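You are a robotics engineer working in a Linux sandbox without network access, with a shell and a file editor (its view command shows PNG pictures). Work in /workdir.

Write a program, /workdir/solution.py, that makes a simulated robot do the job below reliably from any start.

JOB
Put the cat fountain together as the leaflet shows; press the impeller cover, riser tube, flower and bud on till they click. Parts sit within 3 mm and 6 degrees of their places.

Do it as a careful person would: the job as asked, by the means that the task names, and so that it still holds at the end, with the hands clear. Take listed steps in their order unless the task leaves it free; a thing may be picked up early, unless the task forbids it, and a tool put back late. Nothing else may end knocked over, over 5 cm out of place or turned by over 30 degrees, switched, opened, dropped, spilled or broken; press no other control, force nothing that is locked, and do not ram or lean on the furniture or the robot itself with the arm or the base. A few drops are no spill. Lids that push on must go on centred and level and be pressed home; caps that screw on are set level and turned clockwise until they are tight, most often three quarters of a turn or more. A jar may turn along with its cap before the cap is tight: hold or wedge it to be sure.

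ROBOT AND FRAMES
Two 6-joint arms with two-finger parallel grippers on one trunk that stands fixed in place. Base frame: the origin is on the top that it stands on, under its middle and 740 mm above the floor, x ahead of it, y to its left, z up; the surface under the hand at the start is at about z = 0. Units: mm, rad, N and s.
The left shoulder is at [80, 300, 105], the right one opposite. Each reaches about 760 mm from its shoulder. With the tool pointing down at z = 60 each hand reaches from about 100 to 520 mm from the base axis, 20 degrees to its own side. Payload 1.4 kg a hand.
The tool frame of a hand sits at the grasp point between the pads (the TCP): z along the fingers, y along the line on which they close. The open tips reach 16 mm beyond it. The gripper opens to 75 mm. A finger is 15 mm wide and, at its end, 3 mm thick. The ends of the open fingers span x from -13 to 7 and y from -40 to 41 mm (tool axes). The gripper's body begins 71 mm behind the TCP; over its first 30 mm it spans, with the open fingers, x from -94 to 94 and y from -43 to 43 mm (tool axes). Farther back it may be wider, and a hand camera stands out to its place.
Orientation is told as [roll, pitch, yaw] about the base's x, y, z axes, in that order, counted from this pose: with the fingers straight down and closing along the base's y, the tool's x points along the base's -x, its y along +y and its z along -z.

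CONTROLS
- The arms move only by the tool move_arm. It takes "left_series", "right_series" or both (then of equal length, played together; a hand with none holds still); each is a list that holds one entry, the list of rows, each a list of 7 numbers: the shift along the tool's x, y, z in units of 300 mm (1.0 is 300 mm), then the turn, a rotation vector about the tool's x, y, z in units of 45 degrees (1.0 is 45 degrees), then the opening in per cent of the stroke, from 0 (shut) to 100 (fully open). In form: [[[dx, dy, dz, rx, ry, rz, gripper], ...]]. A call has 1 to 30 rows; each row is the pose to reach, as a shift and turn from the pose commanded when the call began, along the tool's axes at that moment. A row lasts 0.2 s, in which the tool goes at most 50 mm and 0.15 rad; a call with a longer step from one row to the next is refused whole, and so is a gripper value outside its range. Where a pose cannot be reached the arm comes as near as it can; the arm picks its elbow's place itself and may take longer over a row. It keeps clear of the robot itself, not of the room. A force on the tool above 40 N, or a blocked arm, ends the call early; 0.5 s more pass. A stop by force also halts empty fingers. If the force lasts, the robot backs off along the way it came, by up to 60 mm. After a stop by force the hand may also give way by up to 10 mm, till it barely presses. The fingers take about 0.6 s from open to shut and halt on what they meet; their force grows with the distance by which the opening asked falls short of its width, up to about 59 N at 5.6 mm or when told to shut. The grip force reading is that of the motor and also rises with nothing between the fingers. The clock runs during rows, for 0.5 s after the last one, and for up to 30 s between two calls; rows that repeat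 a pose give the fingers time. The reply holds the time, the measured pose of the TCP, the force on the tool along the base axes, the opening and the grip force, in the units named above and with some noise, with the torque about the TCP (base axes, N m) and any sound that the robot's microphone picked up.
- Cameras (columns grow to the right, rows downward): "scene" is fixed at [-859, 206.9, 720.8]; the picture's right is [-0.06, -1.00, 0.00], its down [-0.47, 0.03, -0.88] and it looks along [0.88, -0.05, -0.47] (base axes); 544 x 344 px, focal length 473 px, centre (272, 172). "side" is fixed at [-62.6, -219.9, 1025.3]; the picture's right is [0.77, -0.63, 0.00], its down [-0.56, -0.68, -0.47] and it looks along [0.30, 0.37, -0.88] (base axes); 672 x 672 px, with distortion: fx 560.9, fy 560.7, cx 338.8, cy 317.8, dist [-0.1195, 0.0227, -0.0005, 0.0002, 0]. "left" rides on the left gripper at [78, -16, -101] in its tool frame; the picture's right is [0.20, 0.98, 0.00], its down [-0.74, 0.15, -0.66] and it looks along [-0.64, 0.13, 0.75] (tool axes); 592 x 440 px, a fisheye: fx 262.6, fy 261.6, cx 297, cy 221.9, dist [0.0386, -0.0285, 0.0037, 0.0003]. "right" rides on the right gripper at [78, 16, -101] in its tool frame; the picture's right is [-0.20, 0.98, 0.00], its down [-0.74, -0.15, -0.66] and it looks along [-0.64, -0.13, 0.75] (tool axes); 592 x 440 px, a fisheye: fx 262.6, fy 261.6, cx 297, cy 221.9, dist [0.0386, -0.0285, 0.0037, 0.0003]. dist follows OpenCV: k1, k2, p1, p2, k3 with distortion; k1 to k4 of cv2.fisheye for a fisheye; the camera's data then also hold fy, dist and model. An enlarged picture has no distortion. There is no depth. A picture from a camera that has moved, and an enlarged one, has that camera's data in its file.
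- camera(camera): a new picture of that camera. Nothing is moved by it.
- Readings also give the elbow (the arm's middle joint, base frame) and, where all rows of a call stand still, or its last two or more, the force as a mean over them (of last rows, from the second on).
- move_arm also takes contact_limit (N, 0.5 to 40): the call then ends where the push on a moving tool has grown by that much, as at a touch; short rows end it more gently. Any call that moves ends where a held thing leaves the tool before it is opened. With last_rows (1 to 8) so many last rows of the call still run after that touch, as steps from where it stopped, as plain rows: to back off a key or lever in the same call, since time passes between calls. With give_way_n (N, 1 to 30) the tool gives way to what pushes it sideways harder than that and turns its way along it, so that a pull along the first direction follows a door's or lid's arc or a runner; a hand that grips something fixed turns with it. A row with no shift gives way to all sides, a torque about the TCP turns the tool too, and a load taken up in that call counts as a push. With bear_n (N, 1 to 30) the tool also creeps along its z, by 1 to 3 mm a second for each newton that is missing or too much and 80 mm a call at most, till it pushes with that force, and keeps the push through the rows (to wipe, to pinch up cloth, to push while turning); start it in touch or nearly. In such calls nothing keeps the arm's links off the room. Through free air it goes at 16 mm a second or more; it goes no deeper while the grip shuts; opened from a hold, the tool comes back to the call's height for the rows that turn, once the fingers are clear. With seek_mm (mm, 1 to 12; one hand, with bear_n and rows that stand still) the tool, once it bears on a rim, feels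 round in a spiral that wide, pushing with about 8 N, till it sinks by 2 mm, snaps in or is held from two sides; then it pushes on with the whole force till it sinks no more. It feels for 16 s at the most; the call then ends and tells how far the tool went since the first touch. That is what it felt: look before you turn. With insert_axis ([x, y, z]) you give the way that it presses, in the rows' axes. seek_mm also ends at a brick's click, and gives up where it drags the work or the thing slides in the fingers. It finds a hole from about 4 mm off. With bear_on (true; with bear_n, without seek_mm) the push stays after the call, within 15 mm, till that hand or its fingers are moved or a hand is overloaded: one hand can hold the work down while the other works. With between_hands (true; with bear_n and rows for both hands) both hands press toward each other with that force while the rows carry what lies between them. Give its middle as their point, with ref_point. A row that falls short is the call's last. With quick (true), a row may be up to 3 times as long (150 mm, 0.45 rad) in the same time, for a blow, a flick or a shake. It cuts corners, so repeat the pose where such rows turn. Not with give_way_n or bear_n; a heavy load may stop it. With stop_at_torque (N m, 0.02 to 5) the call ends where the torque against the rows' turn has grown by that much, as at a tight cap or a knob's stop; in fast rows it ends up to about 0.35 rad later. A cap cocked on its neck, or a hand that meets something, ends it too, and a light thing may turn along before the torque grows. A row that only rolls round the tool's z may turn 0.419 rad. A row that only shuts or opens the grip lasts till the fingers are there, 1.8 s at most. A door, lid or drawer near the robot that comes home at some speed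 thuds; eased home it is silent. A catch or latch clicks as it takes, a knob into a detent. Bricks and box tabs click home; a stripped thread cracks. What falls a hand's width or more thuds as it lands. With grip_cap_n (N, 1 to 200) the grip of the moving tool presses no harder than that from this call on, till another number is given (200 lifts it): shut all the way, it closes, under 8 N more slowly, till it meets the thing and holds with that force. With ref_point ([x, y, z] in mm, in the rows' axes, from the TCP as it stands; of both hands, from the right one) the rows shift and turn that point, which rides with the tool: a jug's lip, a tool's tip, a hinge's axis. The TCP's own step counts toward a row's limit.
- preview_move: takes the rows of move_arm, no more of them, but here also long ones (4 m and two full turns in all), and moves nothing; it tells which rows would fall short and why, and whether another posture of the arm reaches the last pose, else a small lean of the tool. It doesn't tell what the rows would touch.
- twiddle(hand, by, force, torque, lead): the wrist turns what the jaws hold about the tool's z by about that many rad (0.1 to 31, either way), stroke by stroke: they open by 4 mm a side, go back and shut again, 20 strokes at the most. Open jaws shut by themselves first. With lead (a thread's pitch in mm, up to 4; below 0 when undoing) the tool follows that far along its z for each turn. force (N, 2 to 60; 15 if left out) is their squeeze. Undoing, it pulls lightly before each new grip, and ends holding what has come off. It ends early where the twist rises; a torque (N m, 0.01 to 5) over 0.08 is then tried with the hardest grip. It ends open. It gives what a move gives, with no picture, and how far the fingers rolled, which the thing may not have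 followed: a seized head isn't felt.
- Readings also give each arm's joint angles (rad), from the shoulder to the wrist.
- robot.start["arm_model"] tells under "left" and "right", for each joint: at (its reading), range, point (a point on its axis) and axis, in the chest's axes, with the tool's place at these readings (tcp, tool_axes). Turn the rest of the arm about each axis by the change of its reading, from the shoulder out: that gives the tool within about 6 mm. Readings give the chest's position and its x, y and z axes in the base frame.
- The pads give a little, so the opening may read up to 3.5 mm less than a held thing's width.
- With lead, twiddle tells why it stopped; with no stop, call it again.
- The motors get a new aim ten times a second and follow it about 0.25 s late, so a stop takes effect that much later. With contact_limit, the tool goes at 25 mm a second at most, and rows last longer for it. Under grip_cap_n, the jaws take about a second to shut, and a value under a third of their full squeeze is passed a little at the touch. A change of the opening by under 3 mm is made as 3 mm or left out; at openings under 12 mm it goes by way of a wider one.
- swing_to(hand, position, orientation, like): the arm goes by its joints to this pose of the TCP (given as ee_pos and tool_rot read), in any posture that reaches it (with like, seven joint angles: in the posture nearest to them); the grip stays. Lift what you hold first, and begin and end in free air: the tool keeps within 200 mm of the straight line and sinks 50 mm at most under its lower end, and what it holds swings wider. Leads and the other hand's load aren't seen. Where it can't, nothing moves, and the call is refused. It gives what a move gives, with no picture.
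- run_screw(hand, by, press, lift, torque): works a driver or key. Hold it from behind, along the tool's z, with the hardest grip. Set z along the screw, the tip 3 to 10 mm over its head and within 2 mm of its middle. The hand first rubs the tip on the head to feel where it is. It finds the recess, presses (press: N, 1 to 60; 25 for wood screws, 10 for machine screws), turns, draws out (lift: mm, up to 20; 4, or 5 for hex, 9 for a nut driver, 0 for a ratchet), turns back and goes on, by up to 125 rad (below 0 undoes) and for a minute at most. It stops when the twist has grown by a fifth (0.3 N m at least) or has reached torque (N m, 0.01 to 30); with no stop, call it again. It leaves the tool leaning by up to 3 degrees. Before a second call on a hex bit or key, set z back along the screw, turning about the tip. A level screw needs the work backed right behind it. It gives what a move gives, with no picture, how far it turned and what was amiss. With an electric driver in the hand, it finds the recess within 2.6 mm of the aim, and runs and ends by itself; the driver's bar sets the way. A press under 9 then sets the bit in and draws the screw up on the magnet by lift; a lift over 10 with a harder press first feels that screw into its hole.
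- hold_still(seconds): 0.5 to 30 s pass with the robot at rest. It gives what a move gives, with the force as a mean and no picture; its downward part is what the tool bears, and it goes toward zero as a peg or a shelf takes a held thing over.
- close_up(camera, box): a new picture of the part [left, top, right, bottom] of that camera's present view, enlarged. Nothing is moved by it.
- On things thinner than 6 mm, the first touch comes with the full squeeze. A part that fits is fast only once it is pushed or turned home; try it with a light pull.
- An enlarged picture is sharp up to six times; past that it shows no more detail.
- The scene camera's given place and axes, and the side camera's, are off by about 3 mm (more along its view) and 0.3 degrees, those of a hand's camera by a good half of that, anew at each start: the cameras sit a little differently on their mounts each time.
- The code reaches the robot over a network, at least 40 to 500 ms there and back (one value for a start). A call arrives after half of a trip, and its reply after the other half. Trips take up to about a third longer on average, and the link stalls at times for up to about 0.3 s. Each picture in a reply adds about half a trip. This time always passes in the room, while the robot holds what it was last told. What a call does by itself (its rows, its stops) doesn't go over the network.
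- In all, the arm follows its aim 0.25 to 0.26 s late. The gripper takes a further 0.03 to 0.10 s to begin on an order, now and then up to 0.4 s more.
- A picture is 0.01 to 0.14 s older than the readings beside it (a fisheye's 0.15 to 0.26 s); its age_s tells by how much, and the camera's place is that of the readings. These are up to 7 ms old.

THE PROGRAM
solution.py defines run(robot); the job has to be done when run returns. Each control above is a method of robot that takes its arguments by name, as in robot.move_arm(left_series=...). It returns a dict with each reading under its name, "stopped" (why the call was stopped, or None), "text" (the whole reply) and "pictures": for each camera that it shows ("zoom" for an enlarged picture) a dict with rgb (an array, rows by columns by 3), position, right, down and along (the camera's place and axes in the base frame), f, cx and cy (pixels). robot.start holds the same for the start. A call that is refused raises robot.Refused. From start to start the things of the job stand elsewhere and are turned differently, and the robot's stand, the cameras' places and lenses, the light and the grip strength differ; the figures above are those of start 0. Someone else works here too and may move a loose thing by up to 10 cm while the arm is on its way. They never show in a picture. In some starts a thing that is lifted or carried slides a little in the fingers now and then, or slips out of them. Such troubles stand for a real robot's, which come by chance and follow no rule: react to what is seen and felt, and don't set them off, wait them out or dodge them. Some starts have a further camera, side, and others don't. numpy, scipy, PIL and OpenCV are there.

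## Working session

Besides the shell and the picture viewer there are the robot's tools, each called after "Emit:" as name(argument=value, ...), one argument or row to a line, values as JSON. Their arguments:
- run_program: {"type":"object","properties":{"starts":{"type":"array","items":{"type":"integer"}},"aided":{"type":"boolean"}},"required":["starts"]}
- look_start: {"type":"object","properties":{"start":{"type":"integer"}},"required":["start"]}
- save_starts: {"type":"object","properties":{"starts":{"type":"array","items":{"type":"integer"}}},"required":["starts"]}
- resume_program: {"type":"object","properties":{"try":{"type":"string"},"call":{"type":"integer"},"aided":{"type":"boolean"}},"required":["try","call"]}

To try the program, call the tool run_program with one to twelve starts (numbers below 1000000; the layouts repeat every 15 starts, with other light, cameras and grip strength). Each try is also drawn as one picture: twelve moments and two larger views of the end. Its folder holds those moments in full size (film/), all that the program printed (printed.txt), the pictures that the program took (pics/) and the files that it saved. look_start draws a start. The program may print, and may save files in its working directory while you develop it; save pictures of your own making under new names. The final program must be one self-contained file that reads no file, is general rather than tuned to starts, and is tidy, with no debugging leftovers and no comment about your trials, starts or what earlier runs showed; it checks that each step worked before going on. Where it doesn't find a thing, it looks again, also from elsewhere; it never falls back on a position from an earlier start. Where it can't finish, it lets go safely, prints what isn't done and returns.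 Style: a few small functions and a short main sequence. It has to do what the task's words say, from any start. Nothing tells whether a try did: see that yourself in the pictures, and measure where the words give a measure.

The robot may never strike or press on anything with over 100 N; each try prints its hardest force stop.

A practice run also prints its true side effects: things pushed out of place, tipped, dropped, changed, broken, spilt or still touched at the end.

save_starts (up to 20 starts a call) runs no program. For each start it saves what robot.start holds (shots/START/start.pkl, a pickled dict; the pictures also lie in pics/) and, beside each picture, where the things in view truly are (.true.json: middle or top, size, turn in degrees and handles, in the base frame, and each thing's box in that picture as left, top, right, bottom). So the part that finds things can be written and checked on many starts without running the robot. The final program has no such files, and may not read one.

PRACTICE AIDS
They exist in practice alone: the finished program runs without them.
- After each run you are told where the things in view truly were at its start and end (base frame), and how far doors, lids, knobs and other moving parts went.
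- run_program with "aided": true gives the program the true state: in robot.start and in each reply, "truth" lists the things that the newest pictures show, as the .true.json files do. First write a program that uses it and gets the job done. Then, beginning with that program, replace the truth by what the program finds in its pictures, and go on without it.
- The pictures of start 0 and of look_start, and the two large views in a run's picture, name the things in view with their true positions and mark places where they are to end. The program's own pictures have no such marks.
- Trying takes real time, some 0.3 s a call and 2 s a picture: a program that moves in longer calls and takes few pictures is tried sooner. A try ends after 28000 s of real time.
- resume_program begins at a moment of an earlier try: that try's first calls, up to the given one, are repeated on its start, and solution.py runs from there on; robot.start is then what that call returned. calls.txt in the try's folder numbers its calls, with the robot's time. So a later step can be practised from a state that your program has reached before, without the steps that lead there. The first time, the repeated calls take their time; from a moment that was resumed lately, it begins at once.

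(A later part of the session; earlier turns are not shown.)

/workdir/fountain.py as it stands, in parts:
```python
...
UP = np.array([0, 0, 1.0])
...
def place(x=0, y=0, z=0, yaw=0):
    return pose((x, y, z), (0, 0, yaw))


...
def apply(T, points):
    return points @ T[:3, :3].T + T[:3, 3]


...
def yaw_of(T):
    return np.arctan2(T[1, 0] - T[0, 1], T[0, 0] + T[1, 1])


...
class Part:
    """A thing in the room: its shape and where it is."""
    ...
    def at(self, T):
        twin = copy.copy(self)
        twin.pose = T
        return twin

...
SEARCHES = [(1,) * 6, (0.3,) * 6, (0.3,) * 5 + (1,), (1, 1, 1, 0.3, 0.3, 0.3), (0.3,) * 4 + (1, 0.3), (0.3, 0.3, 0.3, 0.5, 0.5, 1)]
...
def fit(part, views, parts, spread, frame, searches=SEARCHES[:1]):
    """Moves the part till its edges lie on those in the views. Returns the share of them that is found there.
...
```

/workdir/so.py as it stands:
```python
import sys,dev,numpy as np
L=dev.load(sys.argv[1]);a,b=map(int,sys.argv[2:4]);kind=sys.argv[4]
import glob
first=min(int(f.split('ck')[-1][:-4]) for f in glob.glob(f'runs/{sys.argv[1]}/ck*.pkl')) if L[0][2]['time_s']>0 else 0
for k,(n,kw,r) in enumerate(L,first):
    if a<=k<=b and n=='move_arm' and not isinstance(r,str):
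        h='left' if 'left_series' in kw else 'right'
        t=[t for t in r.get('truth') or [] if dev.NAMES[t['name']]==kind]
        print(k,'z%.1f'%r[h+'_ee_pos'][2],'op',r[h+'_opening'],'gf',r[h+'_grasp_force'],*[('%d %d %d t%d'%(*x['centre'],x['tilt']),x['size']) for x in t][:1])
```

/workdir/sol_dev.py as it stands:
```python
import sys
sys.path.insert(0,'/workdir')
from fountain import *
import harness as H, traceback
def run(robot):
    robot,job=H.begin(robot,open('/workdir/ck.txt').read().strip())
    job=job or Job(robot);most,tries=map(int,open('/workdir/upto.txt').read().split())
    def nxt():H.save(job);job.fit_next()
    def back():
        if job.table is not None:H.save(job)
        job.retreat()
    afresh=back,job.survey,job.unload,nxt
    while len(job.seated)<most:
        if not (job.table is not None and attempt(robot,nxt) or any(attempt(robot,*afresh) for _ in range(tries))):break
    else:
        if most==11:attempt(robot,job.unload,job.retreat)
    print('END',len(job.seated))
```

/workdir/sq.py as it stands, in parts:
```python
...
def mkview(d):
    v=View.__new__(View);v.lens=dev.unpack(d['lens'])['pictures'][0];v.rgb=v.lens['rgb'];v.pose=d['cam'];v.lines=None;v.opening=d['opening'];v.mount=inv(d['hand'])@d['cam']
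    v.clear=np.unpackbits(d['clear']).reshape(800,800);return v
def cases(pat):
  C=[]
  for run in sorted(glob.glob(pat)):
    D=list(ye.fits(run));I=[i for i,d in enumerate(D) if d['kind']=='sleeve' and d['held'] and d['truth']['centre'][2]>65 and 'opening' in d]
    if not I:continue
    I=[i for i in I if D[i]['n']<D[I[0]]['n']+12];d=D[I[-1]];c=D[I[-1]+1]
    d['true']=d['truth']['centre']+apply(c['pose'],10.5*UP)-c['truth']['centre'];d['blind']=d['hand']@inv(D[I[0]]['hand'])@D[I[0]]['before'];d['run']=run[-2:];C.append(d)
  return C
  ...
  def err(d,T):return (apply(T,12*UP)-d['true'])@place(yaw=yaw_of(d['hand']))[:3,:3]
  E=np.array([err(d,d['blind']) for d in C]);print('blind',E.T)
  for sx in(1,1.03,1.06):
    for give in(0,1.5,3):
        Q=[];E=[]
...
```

```bash
cd /workdir && sed -i "s|d\['run'\]=run\[-2:\];|d['run']=run[-2:];d['cam']=d['hand']@np.diag([1,d['opening']/47,1,1])@inv(d['hand'])@d['cam'];|; s/;print(\[(d.*//; s/;print('blind',E.T)//; s/for give in(0,1.5,3)/for give in(0,1.5,3,4.5)/; s/for sx in(1,1.03,1.06)/for sx in(1,1.03)/" sq.py && OMP_NUM_THREADS=1 python sq.py; python so.py 034_start68 333 360 sleeve | cut -c1-600
```

```text
1 0 0.68 [-0.1  0.2 -0. ] [0.5 0.5 0.6]
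1 1.5 0.72 [ 1.   0.3 -1.3] [0.5 0.6 0.6]
1 3 0.55 [ 1.1  0.1 -1.4] [0.4 0.6 0.6]
1 4.5 0.45 [ 0.9 -0.4 -1.2] [0.4 0.8 0.6]
1.03 0 0.58 [ 0.5  0.2 -0.7] [0.6 0.5 0.8]
1.03 1.5 0.74 [ 2.   0.5 -2.4] [0.7 0.6 0.7]
1.03 3 0.61 [ 2.4  0.4 -2.9] [0.4 0.7 0.9]
1.03 4.5 0.47 [ 2.  -0.2 -2.4] [0.5 0.8 1. ]
333 z22.8 op 65.5 gf 0.1 ('316 374 12 t0', [47.0, 47.0, 24.0])
334 z22.8 op 40.9 gf 10.1 ('315 375 12 t0', [47.0, 47.0, 24.0])
335 z54.0 op 35.0 gf 4.8 ('316 375 43 t0', [47.0, 47.0, 24.0])
336 z154.5 op 35.0 gf 4.5 ('414 208 141 t0', [47.0, 47.0, 24.0])
338 z124.2 op 35.0 gf 4.6 ('412 208 110 t1', [47.0, 47.0, 24.0])
342 z100.3 op 35.0 gf 5.0 ('411 207 86 t2', [47.0, 47.0, 24.0])
343 z89.4 op 35.0 gf 4.5 ('411 207 76 t2', [47.0, 47.0, 24.0])
346 z89.6 op 35.0 gf 3.9 ('411 207 76 t2', [47.0, 47.0, 24.0])
347 z84.7 op 35.0 gf 4.6 ('413 209 71 t1', [47.0, 47.0, 24.0])
348 z84.8 op 35.0 gf 4.5 ('413 209 71 t1', [47.0, 47.0, 24.0])
349 z84.7 op 35.0 gf 5.1 ('413 209 71 t1', [47.0, 47.0, 24.0])
350 z84.8 op 35.0 gf 4.6 ('413 209 71 t1', [47.0, 47.0, 24.0])
351 z84.7 op 35.0 gf 4.6 ('413 209 71 t1', [47.0, 47.0, 24.0])
352 z84.7 op 35.0 gf 4.5 ('413 209 71 t1', [47.0, 47.0, 24.0])
353 z84.8 op 35.0 gf 4.6 ('413 209 71 t1', [47.0, 47.0, 24.0])
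354 z84.8 op 35.0 gf 4.3 ('413 209 71 t1', [47.0, 47.0, 24.0])
355 z84.8 op 35.0 gf 4.7 ('413 209 71 t1', [47.0, 47.0, 24.0])
356 z84.4 op 35.0 gf 4.1 ('414 209 71 t0', [47.0, 47.0, 24.0])
357 z84.7 op 35.0 gf 5.4 ('414 209 71 t0', [47.0, 47.0, 24.0])
358 z84.7 op 35.0 gf 4.4 ('414 209 71 t0', [47.0, 47.0, 24.0])
359 z84.8 op 35.0 gf 4.4 ('414 209 71 t0', [47.0, 47.0, 24.0])
360 z84.8 op 46.2 gf 0.1 ('434 233 60 t95', [47.0, 47.0, 24.0])
```

```bash
cd /workdir && cat > sq2.py <<'EOF'
from sq import *
C=cases('runs/03[14]*');part=Part('sleeve',place())
def err(d,T):return (apply(T,12*UP)-d['true'])@place(yaw=yaw_of(d['hand']))[:3,:3]
A=[]
for d in sorted(C,key=lambda d:d['opening']):
    o=[]
    for sx,give in((1,0),(1,.5),(1,1),(1,1.5),(.985,.5),(1.015,1.2)):
        v=mkview(d);F=d['blind']@place(z=12,yaw=yaw_of(inv(d['blind'])@d['hand']));v.pose=F@np.diag([1/sx,47/(d['opening']+give),1,1])@inv(F)@v.pose;p=part.at(d['blind'])
        for _ in range(2):q=fit(p,[v],[],(1.5,1,1.5,.5,2.5,2),d['hand']@place(z=-8),SEARCHES[:2])
        o.append((q*100,err(d,p.pose)[0]))
    A.append(o);print(d['run'],d['opening'],*['%d %4.1f |'%v for v in o])
print(np.mean(A,0).T,np.std(A,0)[:,1])
EOF
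OMP_NUM_THREADS=1 python sq2.py
```

```text
55 35.0 64 -0.3 | 73 -0.1 | 81  0.4 | 80  0.9 | 78 -0.5 | 77  0.9 |
68 35.0 53 -0.8 | 61 -0.5 | 71 -0.1 | 80  0.4 | 64 -1.0 | 71  0.6 |
72 35.8 55 -1.4 | 59 -0.3 | 69 -0.0 | 79  0.4 | 64 -1.2 | 67  0.8 |
76 36.0 74 -0.4 | 80  0.3 | 76  0.9 | 65  1.5 | 79 -0.2 | 76  1.6 |
62 36.5 75  0.6 | 84  1.2 | 80  1.8 | 69  2.0 | 82  0.7 | 80  2.4 |
66 37.0 53 -0.6 | 60  0.1 | 61  0.7 | 59  1.0 | 60 -0.3 | 64  1.3 |
71 37.0 76 -0.6 | 87  0.1 | 85  0.7 | 73  1.4 | 87 -0.3 | 85  1.4 |
70 37.1 63 -0.5 | 74  0.1 | 84  0.8 | 86  1.3 | 80 -0.3 | 83  1.4 |
75 37.1 55 -0.7 | 64 -0.4 | 77  0.0 | 87  0.5 | 72 -0.9 | 73  0.6 |
65 37.2 76  0.5 | 77  1.1 | 70  1.8 | 60  1.2 | 75  0.7 | 70  2.5 |
69 37.2 56 -0.3 | 62 -0.5 | 72 -0.1 | 83  0.4 | 68 -1.1 | 70  0.6 |
64 37.4 79 -0.5 | 82 -0.1 | 75  0.3 | 68  0.5 | 76 -0.6 | 79  0.9 |
73 37.7 80 -0.5 | 86  0.1 | 81  0.7 | 70  1.4 | 82 -0.4 | 83  1.3 |
74 37.8 83  0.5 | 83  1.0 | 75  1.5 | 67  1.6 | 77  0.7 | 77  2.2 |
57 37.9 64 -0.3 | 70  0.2 | 69  0.6 | 63  0.9 | 70 -0.3 | 69  1.2 |
82 38.2 81  0.2 | 83  0.7 | 74  1.3 | 65  1.3 | 75  0.3 | 77  2.0 |
78 38.9 60  0.1 | 69  0.6 | 75  1.0 | 74  1.4 | 71  0.1 | 77  1.6 |
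[[68.  74.3 75.6 72.8 74.7 75.7]
 [-0.3  0.2  0.7  1.1 -0.3  1.4]] [0.5 0.5 0.6 0.5 0.6 0.6]
```

```bash
cd /workdir && cp sol_dev.py solution.py && cat upto.txt && wc -l src/*.py && cat build.sh final.sh ed.py && cat src/a_base.py src/b_arm.py
```

```text
11 3
   60 src/a_base.py
  342 src/b_arm.py
  157 src/c_parts.py
  136 src/d_see.py
  245 src/e_plan.py
  101 src/f_find.py
  402 src/g_act.py
 1443 total
#!/bin/bash
# joins src/*.py into fountain.py
cd /workdir && cat src/[a-z]_*.py > fountain.py
#!/bin/bash
# fountain.py without its notes -> final.py
cd /workdir && ./build.sh && python - <<'PY'
import re
s=open('fountain.py').read()
s=s[:s.index('\n\ndef note')]
s=re.sub(r'(?m)^ +note\(.*\n','',s)
open('final.py','w').write(s);compile(s,'final','exec')
PY
def sub(f,*pairs):
    s=open(f).read()
    for a,b in zip(pairs[::2],pairs[1::2]):
        assert a in s,a;s=s.replace(a,b)
    open(f,'w').write(s)
def block(f,start,end,new):
    s=open(f).read();i=s.index(start);j=s.index(end,i+1) if end else len(s);open(f,'w').write(s[:i]+new+s[j:])
"""Puts the cat fountain together, guided by the two hand cameras.

Poses are 4 x 4 matrices in mm. A part's frame lies in the middle of its underside. A hand's frame lies at its TCP,
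with z up along the wrist, y along the closing line and the camera on the side of -x.
"""
import collections
import contextlib
import copy
import itertools

import cv2
import numpy as np
from numpy.linalg import inv, norm
from scipy.spatial.distance import cdist
from scipy.spatial.transform import Rotation


class Trouble(Exception):
    """A step did not work."""


# ---------------------------------------------------------------- geometry

UP = np.array([0, 0, 1.0])


def pose(shift=(0, 0, 0), turn=(0, 0, 0)):
    T = np.eye(4)
    T[:3, :3], T[:3, 3] = cv2.Rodrigues(np.array(turn, float))[0], shift
    return T


def place(x=0, y=0, z=0, yaw=0):
    return pose((x, y, z), (0, 0, yaw))


def twist(T):
    return np.r_[T[:3, 3], Rotation.from_matrix(T[:3, :3]).as_rotvec()]


def apply(T, points):
    return points @ T[:3, :3].T + T[:3, 3]


def unit(v):
    return v / (norm(v, axis=-1, keepdims=True) + 1e-12)


def yaw_of(T):
    return np.arctan2(T[1, 0] - T[0, 1], T[0, 0] + T[1, 1])


def lean_of(T):
    return np.degrees(np.arccos(np.clip(T[2, 2], -1, 1)))


def grid(*axes):
    return np.stack(np.meshgrid(*axes, indexing='ij'), -1).reshape(-1, len(axes)).astype(float)


# ---------------------------------------------------------------- the arms

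AXES = np.eye(3)[[2, 1, 1, 1, 0, 2]]
LINKS = np.array([[20, 0, 105], [0, 0, 264], [245, 0, 60], [0, 0, -74], [0, 0, 0], [-44, 0, -166.25]])
LIMITS = np.array([[-2.58, -1.536, -1.536, -3.107, -1.536, -2.06], [2.58, 2.06, 1.483, -0.035, 1.536, 2.06]])
STRAIGHT = -1.33                                                   # the elbow's angle at full stretch
MASSES = np.array([0, 1.2, 0.85, 0.46, 0.35, 0.35])                # kg, in the middle of each link
SAG = np.radians([0, 0.05, 0.07, 0.3, 1.35, 0]) * 1e-3             # rad for each N mm about a joint
PLAY = np.radians([0.15, 0, 0, 0, 0, 0])                           # between motor and link
STIFFNESS = np.array([80, 80, 80, 10, 10, 10]) * 1e3               # N mm for each rad
FRICTION = np.array([6, 6, 6, 8, 11, 10]) * 1e-3                   # rad by which a moving joint trails its aim without load
KICK = np.array([7, 19, 17, 8, 9, 8]) * 1e-3                       # rad more by which one row's aim must lead to stir a joint
ERRORS = np.array([(0, 0.7), (0, 0.7), (0.5, 0.9), (-0.1, 0.2), (-0.9, 0.3), (0, 0.1),   # mean and spread (mm, degrees) of:
                   (0, 0.4), (0.3, 0.4), (-0.5, 0.4), (0.5, 2.5), (0, 1.5), (0, 2.5),    # first place of the TCP, lean of the
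                   *[(0, 1.8)] * 3, *[(0, 0.17)] * 3])                                   # foot, joints, mount of the camera
FINGER = [(-16, 6, 3), (-8, 13, 4), (0, 20, 5), (12, 32, 9), (24, 44, 14), (36, 60, 19), (48, 95, 24), (62, 95, 25),
          (82, 95, 25)]                                            # z, far edge, thickness


def chain(q):
    """The hand's pose and the joints' places and axes, in the frame of the arm's foot."""
    T, points, axes = np.eye(4), [np.zeros(3)], []
    for axis, link, angle in zip(AXES, LINKS, q):
        T = T @ pose(turn=axis * angle)
        T[:3, 3] = apply(T, link)
        points.append(T[:3, 3])
        axes.append(T[:3, :3] @ axis)
    return T, np.array(points), np.array(axes)


def angles(T):
    """The inverse of chain; not a number where the pose lies too far off."""
    wrist = apply(T, -LINKS[5])
    swing = np.arctan2(wrist[1], wrist[0])
    R = place(yaw=-swing) @ T
    pitch = np.arctan2(R[0, 2], R[2, 2])
    x, z = np.hypot(*wrist[:2]) - 20 + 74 * np.sin(pitch), wrist[2] - 105 + 74 * np.cos(pitch)
    cosine = (264 ** 2 + x * x + z * z - LINKS[2] @ LINKS[2]) / (528 * np.hypot(x, z))
    upper = np.arctan2(x, z) - (np.arccos(cosine) if cosine < 1 else np.nan)
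    fore = np.arctan2(60, 245) - np.arctan2(z - 264 * np.cos(upper), x - 264 * np.sin(upper))
    return np.array([swing, upper, fore - upper, pitch - fore, -np.arcsin(R[1, 2]), np.arctan2(R[1, 0], R[1, 1])])


def weight(q, load=0):
    """The torque about each joint of the arm's own weight and of a load (N) in its hand."""
    _, points, axes = chain(q)
    levers = np.cross(np.vstack([(points[1:] + points[:-1]) / 2, points[-1]]) - points[:-1, None], axes[:, None])[..., 2]
    return np.triu(levers) @ [*(9.81 * MASSES), load]


def sag(q):
    return SAG * weight(q)


def friction(q, load=0):
    return FRICTION + 0.18 * abs(weight(q, load)) / STIFFNESS


def between(a, b, pace=1):
    """Postures from a to b, so close that one row gets from each to the next."""
    count = 1
    while True:
        steps = np.diff([chain(q)[0] for q in np.linspace(a, b, count + 1)], axis=0)
        size = max(norm(steps[:, :3, 3], axis=1).max() / 46, norm(steps[:, :3, :3], axis=(1, 2)).max() / 0.198) / pace
        if size < 1:
            return list(np.linspace(a, b, count + 1)[1:])
        count = int(count * size) + 1


def finger_points(opening, side):
    return np.array([(x, side * (opening / 2 + y), z) for z, edge, thick in FINGER
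                     for x in np.linspace(-6, edge, 2 + edge // 12) for y in (0, thick)])


class Arm:
    """One arm: what it reads, what it was last told, and how far its readings are from the truth."""

    def __init__(self, robot, name):
        self.robot, self.name, self.side = robot, name, 1 if name == 'left' else -1
        self.foot, self.mirror = place(60, 300 * self.side), np.array([self.side, 1, 1, 1, self.side, self.side])
        self.lead, self.kick = np.zeros((2, 6)), KICK
        self.grip, self.load, self.grasp, self.held = 75, None, None, None
        self.other, self.parked, self.wood, self.failures = None, None, None, []
        self.trailing, self.clicked = np.zeros(6), False
        self.read(robot.start)
        self.aim = self.first = self.trailing = self.q
        self.told_mount = inv(self.foot @ chain(self.q)[0]) @ camera_pose(robot.start['pictures'][name])
        self.correct(np.zeros(len(ERRORS)))

    def correct(self, sizes):
        """Takes on these errors, each given in units of its usual spread."""
        e = (ERRORS[:, 0] + ERRORS[:, 1] * sizes).reshape(6, 3)
        self.offsets, self.mount = np.radians(e[2:4].ravel()), self.told_mount @ pose(e[4], np.radians(e[5]))
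        self.base = self.foot @ pose(turn=np.radians(e[1]))
        self.base[:3, 3] += e[0] + (self.foot @ chain(self.first)[0] - self.hand(self.links(self.first)))[:3, 3]

    def read(self, reply):
        turn = Rotation.from_euler('xyz', reply[self.name + '_tool_rot']).as_rotvec()
        joints = np.array(reply[self.name + '_joint angles'])[[0, 1, 3, 4, 5, 6]] - np.radians([0, 0, 90, 90, 90, 0])
        joints *= [-self.side, 1, 1, 1, self.side, self.side]
        finer = angles(inv(self.foot) @ pose(reply[self.name + '_ee_pos'], turn))
        self.q = 0.7 * finer + 0.3 * joints if np.all(abs(finer - joints) < 0.008) else joints
        self.trailing = np.clip(self.trailing, self.q - PLAY, self.q + PLAY)
        self.opening, self.reply = reply[self.name + '_opening'], reply
        self.clicked = self.clicked or 'snap' in reply['text'] or 'click' in reply['text']
        if self.load:
            self.load.pose = self.hand() @ self.held

    def links(self, q=None):
        """The angles of the links for these motor angles, or as they stand now."""
        return self.trailing + sag(self.q) if q is None else q + sag(q)

    def hand(self, links=None):
        """The true pose of the hand."""
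        return self.base @ chain((self.links() if links is None else links) + self.offsets)[0]

    def solve(self, T, margin=0.03):
        """The motor angles that truly bring the hand to T, or None."""
        q = angles(inv(self.base) @ T) - self.offsets
        return q - sag(q) if np.all(q > LIMITS[0] + margin) and np.all(q < LIMITS[1] - margin) else None

    def hand_balls(self, opening):
        """Balls (x, y, z, radius) that fill the hand, in its own frame."""
        groups = [(finger_points(opening, 1), 0), (finger_points(opening, -1), 0), (grid((4, 32, 60, 86), (-33, 0, 33), [72]), 11),
                  (grid([44], [0], (105, 135, 166)), 32), (grid((-45, -5), [-8 * self.side], [125]), 20),
                  (apply(self.mount, grid((-16, 0, 16), (-16, 16), (-29, 3))), 0)]
        return np.vstack([np.c_[points, radius + 3 * (points[:, 2] > 5)] for points, radius in groups])

    def arm_balls(self, q):
        """Balls that fill the arm from the upper arm to the wrist."""
        _, points, axes = chain(q + self.offsets)
        middles = [*np.linspace(points[1], points[2], 7)[3:], *np.linspace(points[2], points[3], 7)[1:], points[4] + 60 * axes[4]]
        return np.c_[apply(self.base, np.array(middles)), [42] * 10 + [48]]

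    def swing(self, q):
        """A move by the joints, after which the arm's aim is known exactly."""
        T = self.foot @ chain(q)[0]
        self.read(self.robot.swing_to(hand=self.name, position=T[:3, 3].tolist(),
                                      orientation=Rotation.from_matrix(T[:3, :3]).as_euler('xyz').tolist()))
        self.aim = q

    def send(self, aims, **options):
        """Plays the aims as rows, with more rows between those that lie far apart."""
        rows = [q for a, b in zip([self.aim, *aims], aims) for q in between(a, b)]
        for k in range(0, len(rows), 30):
            origin = inv(chain(self.aim)[0])
            scale = np.array([-300, 300, -300, -np.pi / 4, np.pi / 4, -np.pi / 4])
            series = [[*map(float, twist(origin @ chain(q)[0]) / scale), float(self.grip / 0.75)] for q in rows[k:k + 30]]
            self.read(self.robot.move_arm(**{self.name + '_series': [series]}, **options))
            self.aim = self.q if self.reply['stopped'] else rows[k:k + 30][-1]
            if self.load and ('left the tool' in self.reply['text'] or self.opening < 0.3 * self.grasp.width):
                part, self.load = self.load, None
                raise Trouble('the %s slipped out of the fingers' % part.kind)
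            if self.reply['stopped']:
                raise Trouble(self.reply['stopped'])

    def follow(self, path, force=0):
        """Goes through these motor angles, with each joint's aim ahead by what its friction takes."""
        path = np.array([self.q, *path])
        steps = np.diff(path, axis=0)
        ways = np.clip(steps / 0.0007, -1, 1)
        leads = ways * ([friction(q, self.burden()) for q in path[1:]] + (self.lead[1] - self.lead[0]) / 2)
        aims = leads + [self.calm(q, push) for q, push in zip(path, np.linspace(0, force, len(path)))][1:]
        self.send([self.calm(self.q) + 0.8 * leads[0], *aims, *[aims[-1]] * (3 if abs(steps[-1]).max() > 0.04 else 1)])
        if not force:
            moved = (self.q - path[max(len(path) - 4, 0)]) * ways[-1] > 0.0015
            for j in np.flatnonzero(abs(ways[-1]) == 1):
                k, short = int(ways[-1, j] > 0), path[-1, j] - self.q[j]
                self.lead[k, j] += np.clip(short, -0.006, 0.006) * (0.25 if moved[j] else 0.3)

    def fingers(self, opening, **options):
        self.grip = opening
        self.send([self.aim] * 2, **options)

    def line(self, goal, step=20, start=None):
        """Motor angles along the straight way from here, or from the start, to the goal."""
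        start = self.hand() if start is None else start
        way = twist(inv(start) @ goal)
        shares = np.linspace(0, 1, 2 + int(max(norm(way[:3]), 200 * norm(way[3:])) / step))[1:]
        path = [self.solve(start @ pose(*(way * s).reshape(2, 3)), 0) for s in shares]
        if path[-1] is None:
            raise Trouble('the %s arm does not reach' % self.name)
        return [q for q in path if q is not None]

    def lines(self, goals, step):
        """Motor angles along the straight ways from here to one goal after the other."""
        return [q for start, goal in zip([self.hand(), *goals], goals) for q in self.line(goal, step, start)]

    def levers(self, point):
        """How the point moves, and how the hand turns about the vertical, with each joint."""
        _, points, axes = chain(self.links() + self.offsets)
        axes = axes @ self.base[:3, :3].T
        return np.vstack([np.cross(axes, point - apply(self.base, points[:-1])).T, axes[:, 2]])

    def burden(self):
        return WEIGHTS.get(self.load.kind, 0.2) if self.load else 0

    def calm(self, q, force=0):
        """The aim at which the joints stay at q without their friction, while the hand presses down with this force."""
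        return q + self.lead.mean(0) + (weight(q, force) - weight(q, self.burden() + 0.3)) / STIFFNESS

    def rest(self):
        """Brings the aim back to where the joints are, so that their friction holds them."""
        self.send([self.calm(self.q)])

    def holding(self, T):
        """The hand's pose with its load at T."""
        return T @ inv(self.held)

    def lacking(self, goal, tip, twisted, coarse=np.inf):
        """The joints' turns that bring the tip (a point of the hand) to where it lies at the goal.

        Foot and elbow cannot make fine steps; they take part only if they are off by more than coarse.
        """
        T, turns = self.hand(), (self.line(goal)[-1] - self.q) * [1, 0, 1, 0, 0, 0]
        miss, levers = np.r_[apply(goal, tip) - apply(T, tip), yaw_of(goal @ inv(T))], self.levers(apply(T, tip))
        turns *= abs(turns) * [1, 1, min(self.q[2] - STRAIGHT, 1), 1, 1, 1] > coarse
        joints = [1, 3, 4, 5][:3 + (abs(miss[3]) > twisted)]
        turns[joints] = np.linalg.solve(levers[:len(joints), joints], (miss - levers @ turns)[:len(joints)])
        return turns, levers

    def nudge(self, goal, tip, within, twisted=0.1, spare=0):
        """Brings the tip to the goal by short kicks, which friction turns into fine steps.

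        With spare it stays about that far above, from where the shoulder alone takes it to the goal.
        """
        self.rest()
        for count in range(24):
            if norm(apply(goal, tip) - apply(self.hand(), tip)) > 25 - 0.7 * count:
                raise Trouble('the %s hand is held up by something' % self.name)
            wanted, levers = self.lacking(goal, tip, twisted, 0.01 * max(2 * within, 1) * (1 + count))
            wanted[1] += spare / levers[2, 1]
            limits = np.array([0, max(spare / 2, 0.8, 1.5 * within), 0, within, within, 0]) * (1 + count / 12)
            wanted = np.clip(wanted, -0.04, 0.04) * (abs(wanted) * norm(levers[:3], axis=0) > limits)
            if not wanted.any():
                break
            ways, target = np.sign(wanted), self.q + wanted
            calm = self.calm(target) + (ways == 0) * np.clip(self.aim - self.calm(target), -0.006, 0.006)
            pulse = calm + ways * (friction(self.q, self.burden()) + self.kick) + np.clip(wanted, -0.01, 0.01) - self.aim
            self.send([self.aim + pulse / max(norm(levers[:3] @ pulse) / 42, 1), calm])
            short = np.clip(ways * (target - self.q) / (abs(wanted) + 0.001), -1, 1)
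            self.kick = np.clip(self.kick + 0.28 * KICK * short, 0.1 * KICK, 2.6 * KICK)

    def stir(self, goal, tip, size, twisted=0.1, force=2):
        """Lets the shoulder bear down past the goal; with a size, where it is, as the wrist aims ever wider about."""
        wanted, levers = self.lacking(goal, tip, twisted)
        wanted[1] = wanted[1] * (size == 0) - (1 if size else 3) / levers[2, 1] + friction(self.q)[1]
        centre = self.calm(self.q + wanted, force if size else force / 3)
        sway = [np.sin(2 * np.pi * k / np.array([1, 1, 1, 3.1, 4.4, 5.7]))
                * (friction(self.q) + 0.001 + size / 200 * min(k / 16, (23 - k) / 3)) for k in range(24 if size else 0)]
        self.send([*np.linspace(self.aim, centre, 3 if size else 6)[1:], *(centre + step for step in sway), centre])

    def look(self, point=None, radius=0):
        """A picture: the whole view, or a close-up of what lies within the radius of the point."""
        if point is None:
            return View(self, self.robot.camera(camera=self.name)['pictures'][self.name])
        lens = self.robot.start['pictures'][self.name]
        middle = apply(inv(self.hand() @ self.mount), point)
        spots = pixels(lens, middle + radius * unit(grid(*[(-1, 0, 1)] * 3)))
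        size = np.array(lens['rgb'].shape[1::-1])
        half = np.clip(np.ptp(spots, axis=0).max() / 2, 40, 170)
        centre = np.clip((spots.min(0) + spots.max(0)) / 2, half, size - half)
        box = [int(v) for v in (*(centre - half), *(centre + half))]
        return View(self, self.robot.close_up(camera=self.name, box=box)['pictures']['zoom'])


# ---------------------------------------------------------------- pictures

def camera_pose(picture):
    axes = np.array([picture['right'], picture['down'], picture['along']]).T
    return pose(picture['position'], Rotation.from_matrix(axes).as_rotvec())


def bend(lens, angle):
    return np.polyval([*lens['dist'][::-1], 1], angle ** 2)


def pixels(lens, points):
    """Where points of the camera's frame show in its picture."""
    if lens.get('model') == 'fisheye':
        angle = np.arctan2(norm(points[..., :2], axis=-1), points[..., 2])[..., None]
        flat = unit(points[..., :2]) * angle * bend(lens, np.minimum(angle, 1.6))
    else:
        flat = points[..., :2] / np.maximum(points[..., 2:], 1e-3)
    return flat * [lens['f'], lens.get('fy', lens['f'])] + [lens['cx'] - 0.5, lens['cy'] - 0.5]


def rays(lens, spots):
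    """The inverse of pixels, for a fisheye."""
    flat = (spots + 0.5 - [lens['cx'], lens['cy']]) / [lens['f'], lens['fy']]
    angle = radius = norm(flat, axis=1, keepdims=True)
    for _ in range(6):
        angle = radius / bend(lens, angle)
    return np.c_[unit(flat) * np.sin(angle), np.cos(angle)]


def sample(image, spots):
    """The image's values at these pixels."""
    flat = spots.reshape(-1, 2).astype(np.float32)
    rows = np.pad(flat, ((0, 1000 - len(flat) % 1000), (0, 0))).reshape(-1, 1000, 2)
    values = cv2.remap(image, rows, None, cv2.INTER_LINEAR, borderMode=cv2.BORDER_REPLICATE)
    return values.reshape(-1, *image.shape[2:])[:len(flat)].reshape(spots.shape[:-1] + image.shape[2:])


class View:
    """A hand camera's picture with the posture that it was taken in."""

    def __init__(self, arm, picture):
        change = angles(inv(arm.foot) @ camera_pose(picture) @ inv(arm.told_mount)) - arm.q
        self.arm, self.lens, self.rgb = arm, picture, picture['rgb']
        self.links = arm.links() + (0.45 * change if np.all(abs(change) < 0.01) else 0)
        self.pose, self.mount, self.opening, self.lines = arm.hand(self.links) @ arm.mount, arm.mount, arm.opening, None
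        self.clear = cv2.circle(np.zeros((800, 800), np.uint8), (400, 400), 370, 1, -1)
        body = grid((-8, 95), (-66, 66), (58, 130))
        for block in (body, *(finger_points(arm.opening, side) for side in (1, -1))):
            corners = apply(inv(arm.mount), block)
            cv2.fillConvexPoly(self.clear, cv2.convexHull(np.int32(400 + 200 * corners[:, :2] / corners[:, 2:])), 0)
        self.clear = cv2.erode(self.clear, np.ones((7, 7)))

    def tones(self, blur):
        return cv2.GaussianBlur(np.sqrt(self.rgb.astype(np.float32) + 8), (0, 0), blur)

    def grain(self):
        """Thin lines where the picture has edges, holding the cosine and sine of twice their direction."""
        if self.lines is None:
            down, right = np.gradient(self.tones(1), axis=(0, 1))
            field = np.dstack([(down ** 2 - right ** 2).sum(2), -2 * (down * right).sum(2)])
            self.lines = field / (cv2.dilate(norm(field, axis=2), np.ones((5, 5))) + 0.015)[..., None]
        return self.lines

    def project(self, points):
        return pixels(self.lens, apply(inv(self.pose), points))

    def shows(self, points):
        """Which of the points lie in the picture and not behind the gripper."""
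        local = apply(inv(self.pose), points)
        spots = pixels(self.lens, local)
        framed = np.all((spots > 3) & (spots < np.array(self.rgb.shape[1::-1]) - 4), axis=-1)
        in_jaws = np.all(abs(apply(self.mount, local)) < (25, self.opening / 2 - 1, 50), axis=-1)
        return framed & (in_jaws | (sample(self.clear, 400 + 200 * local[..., :2] / np.maximum(local[..., 2:], 1e-3)) > 0))
```

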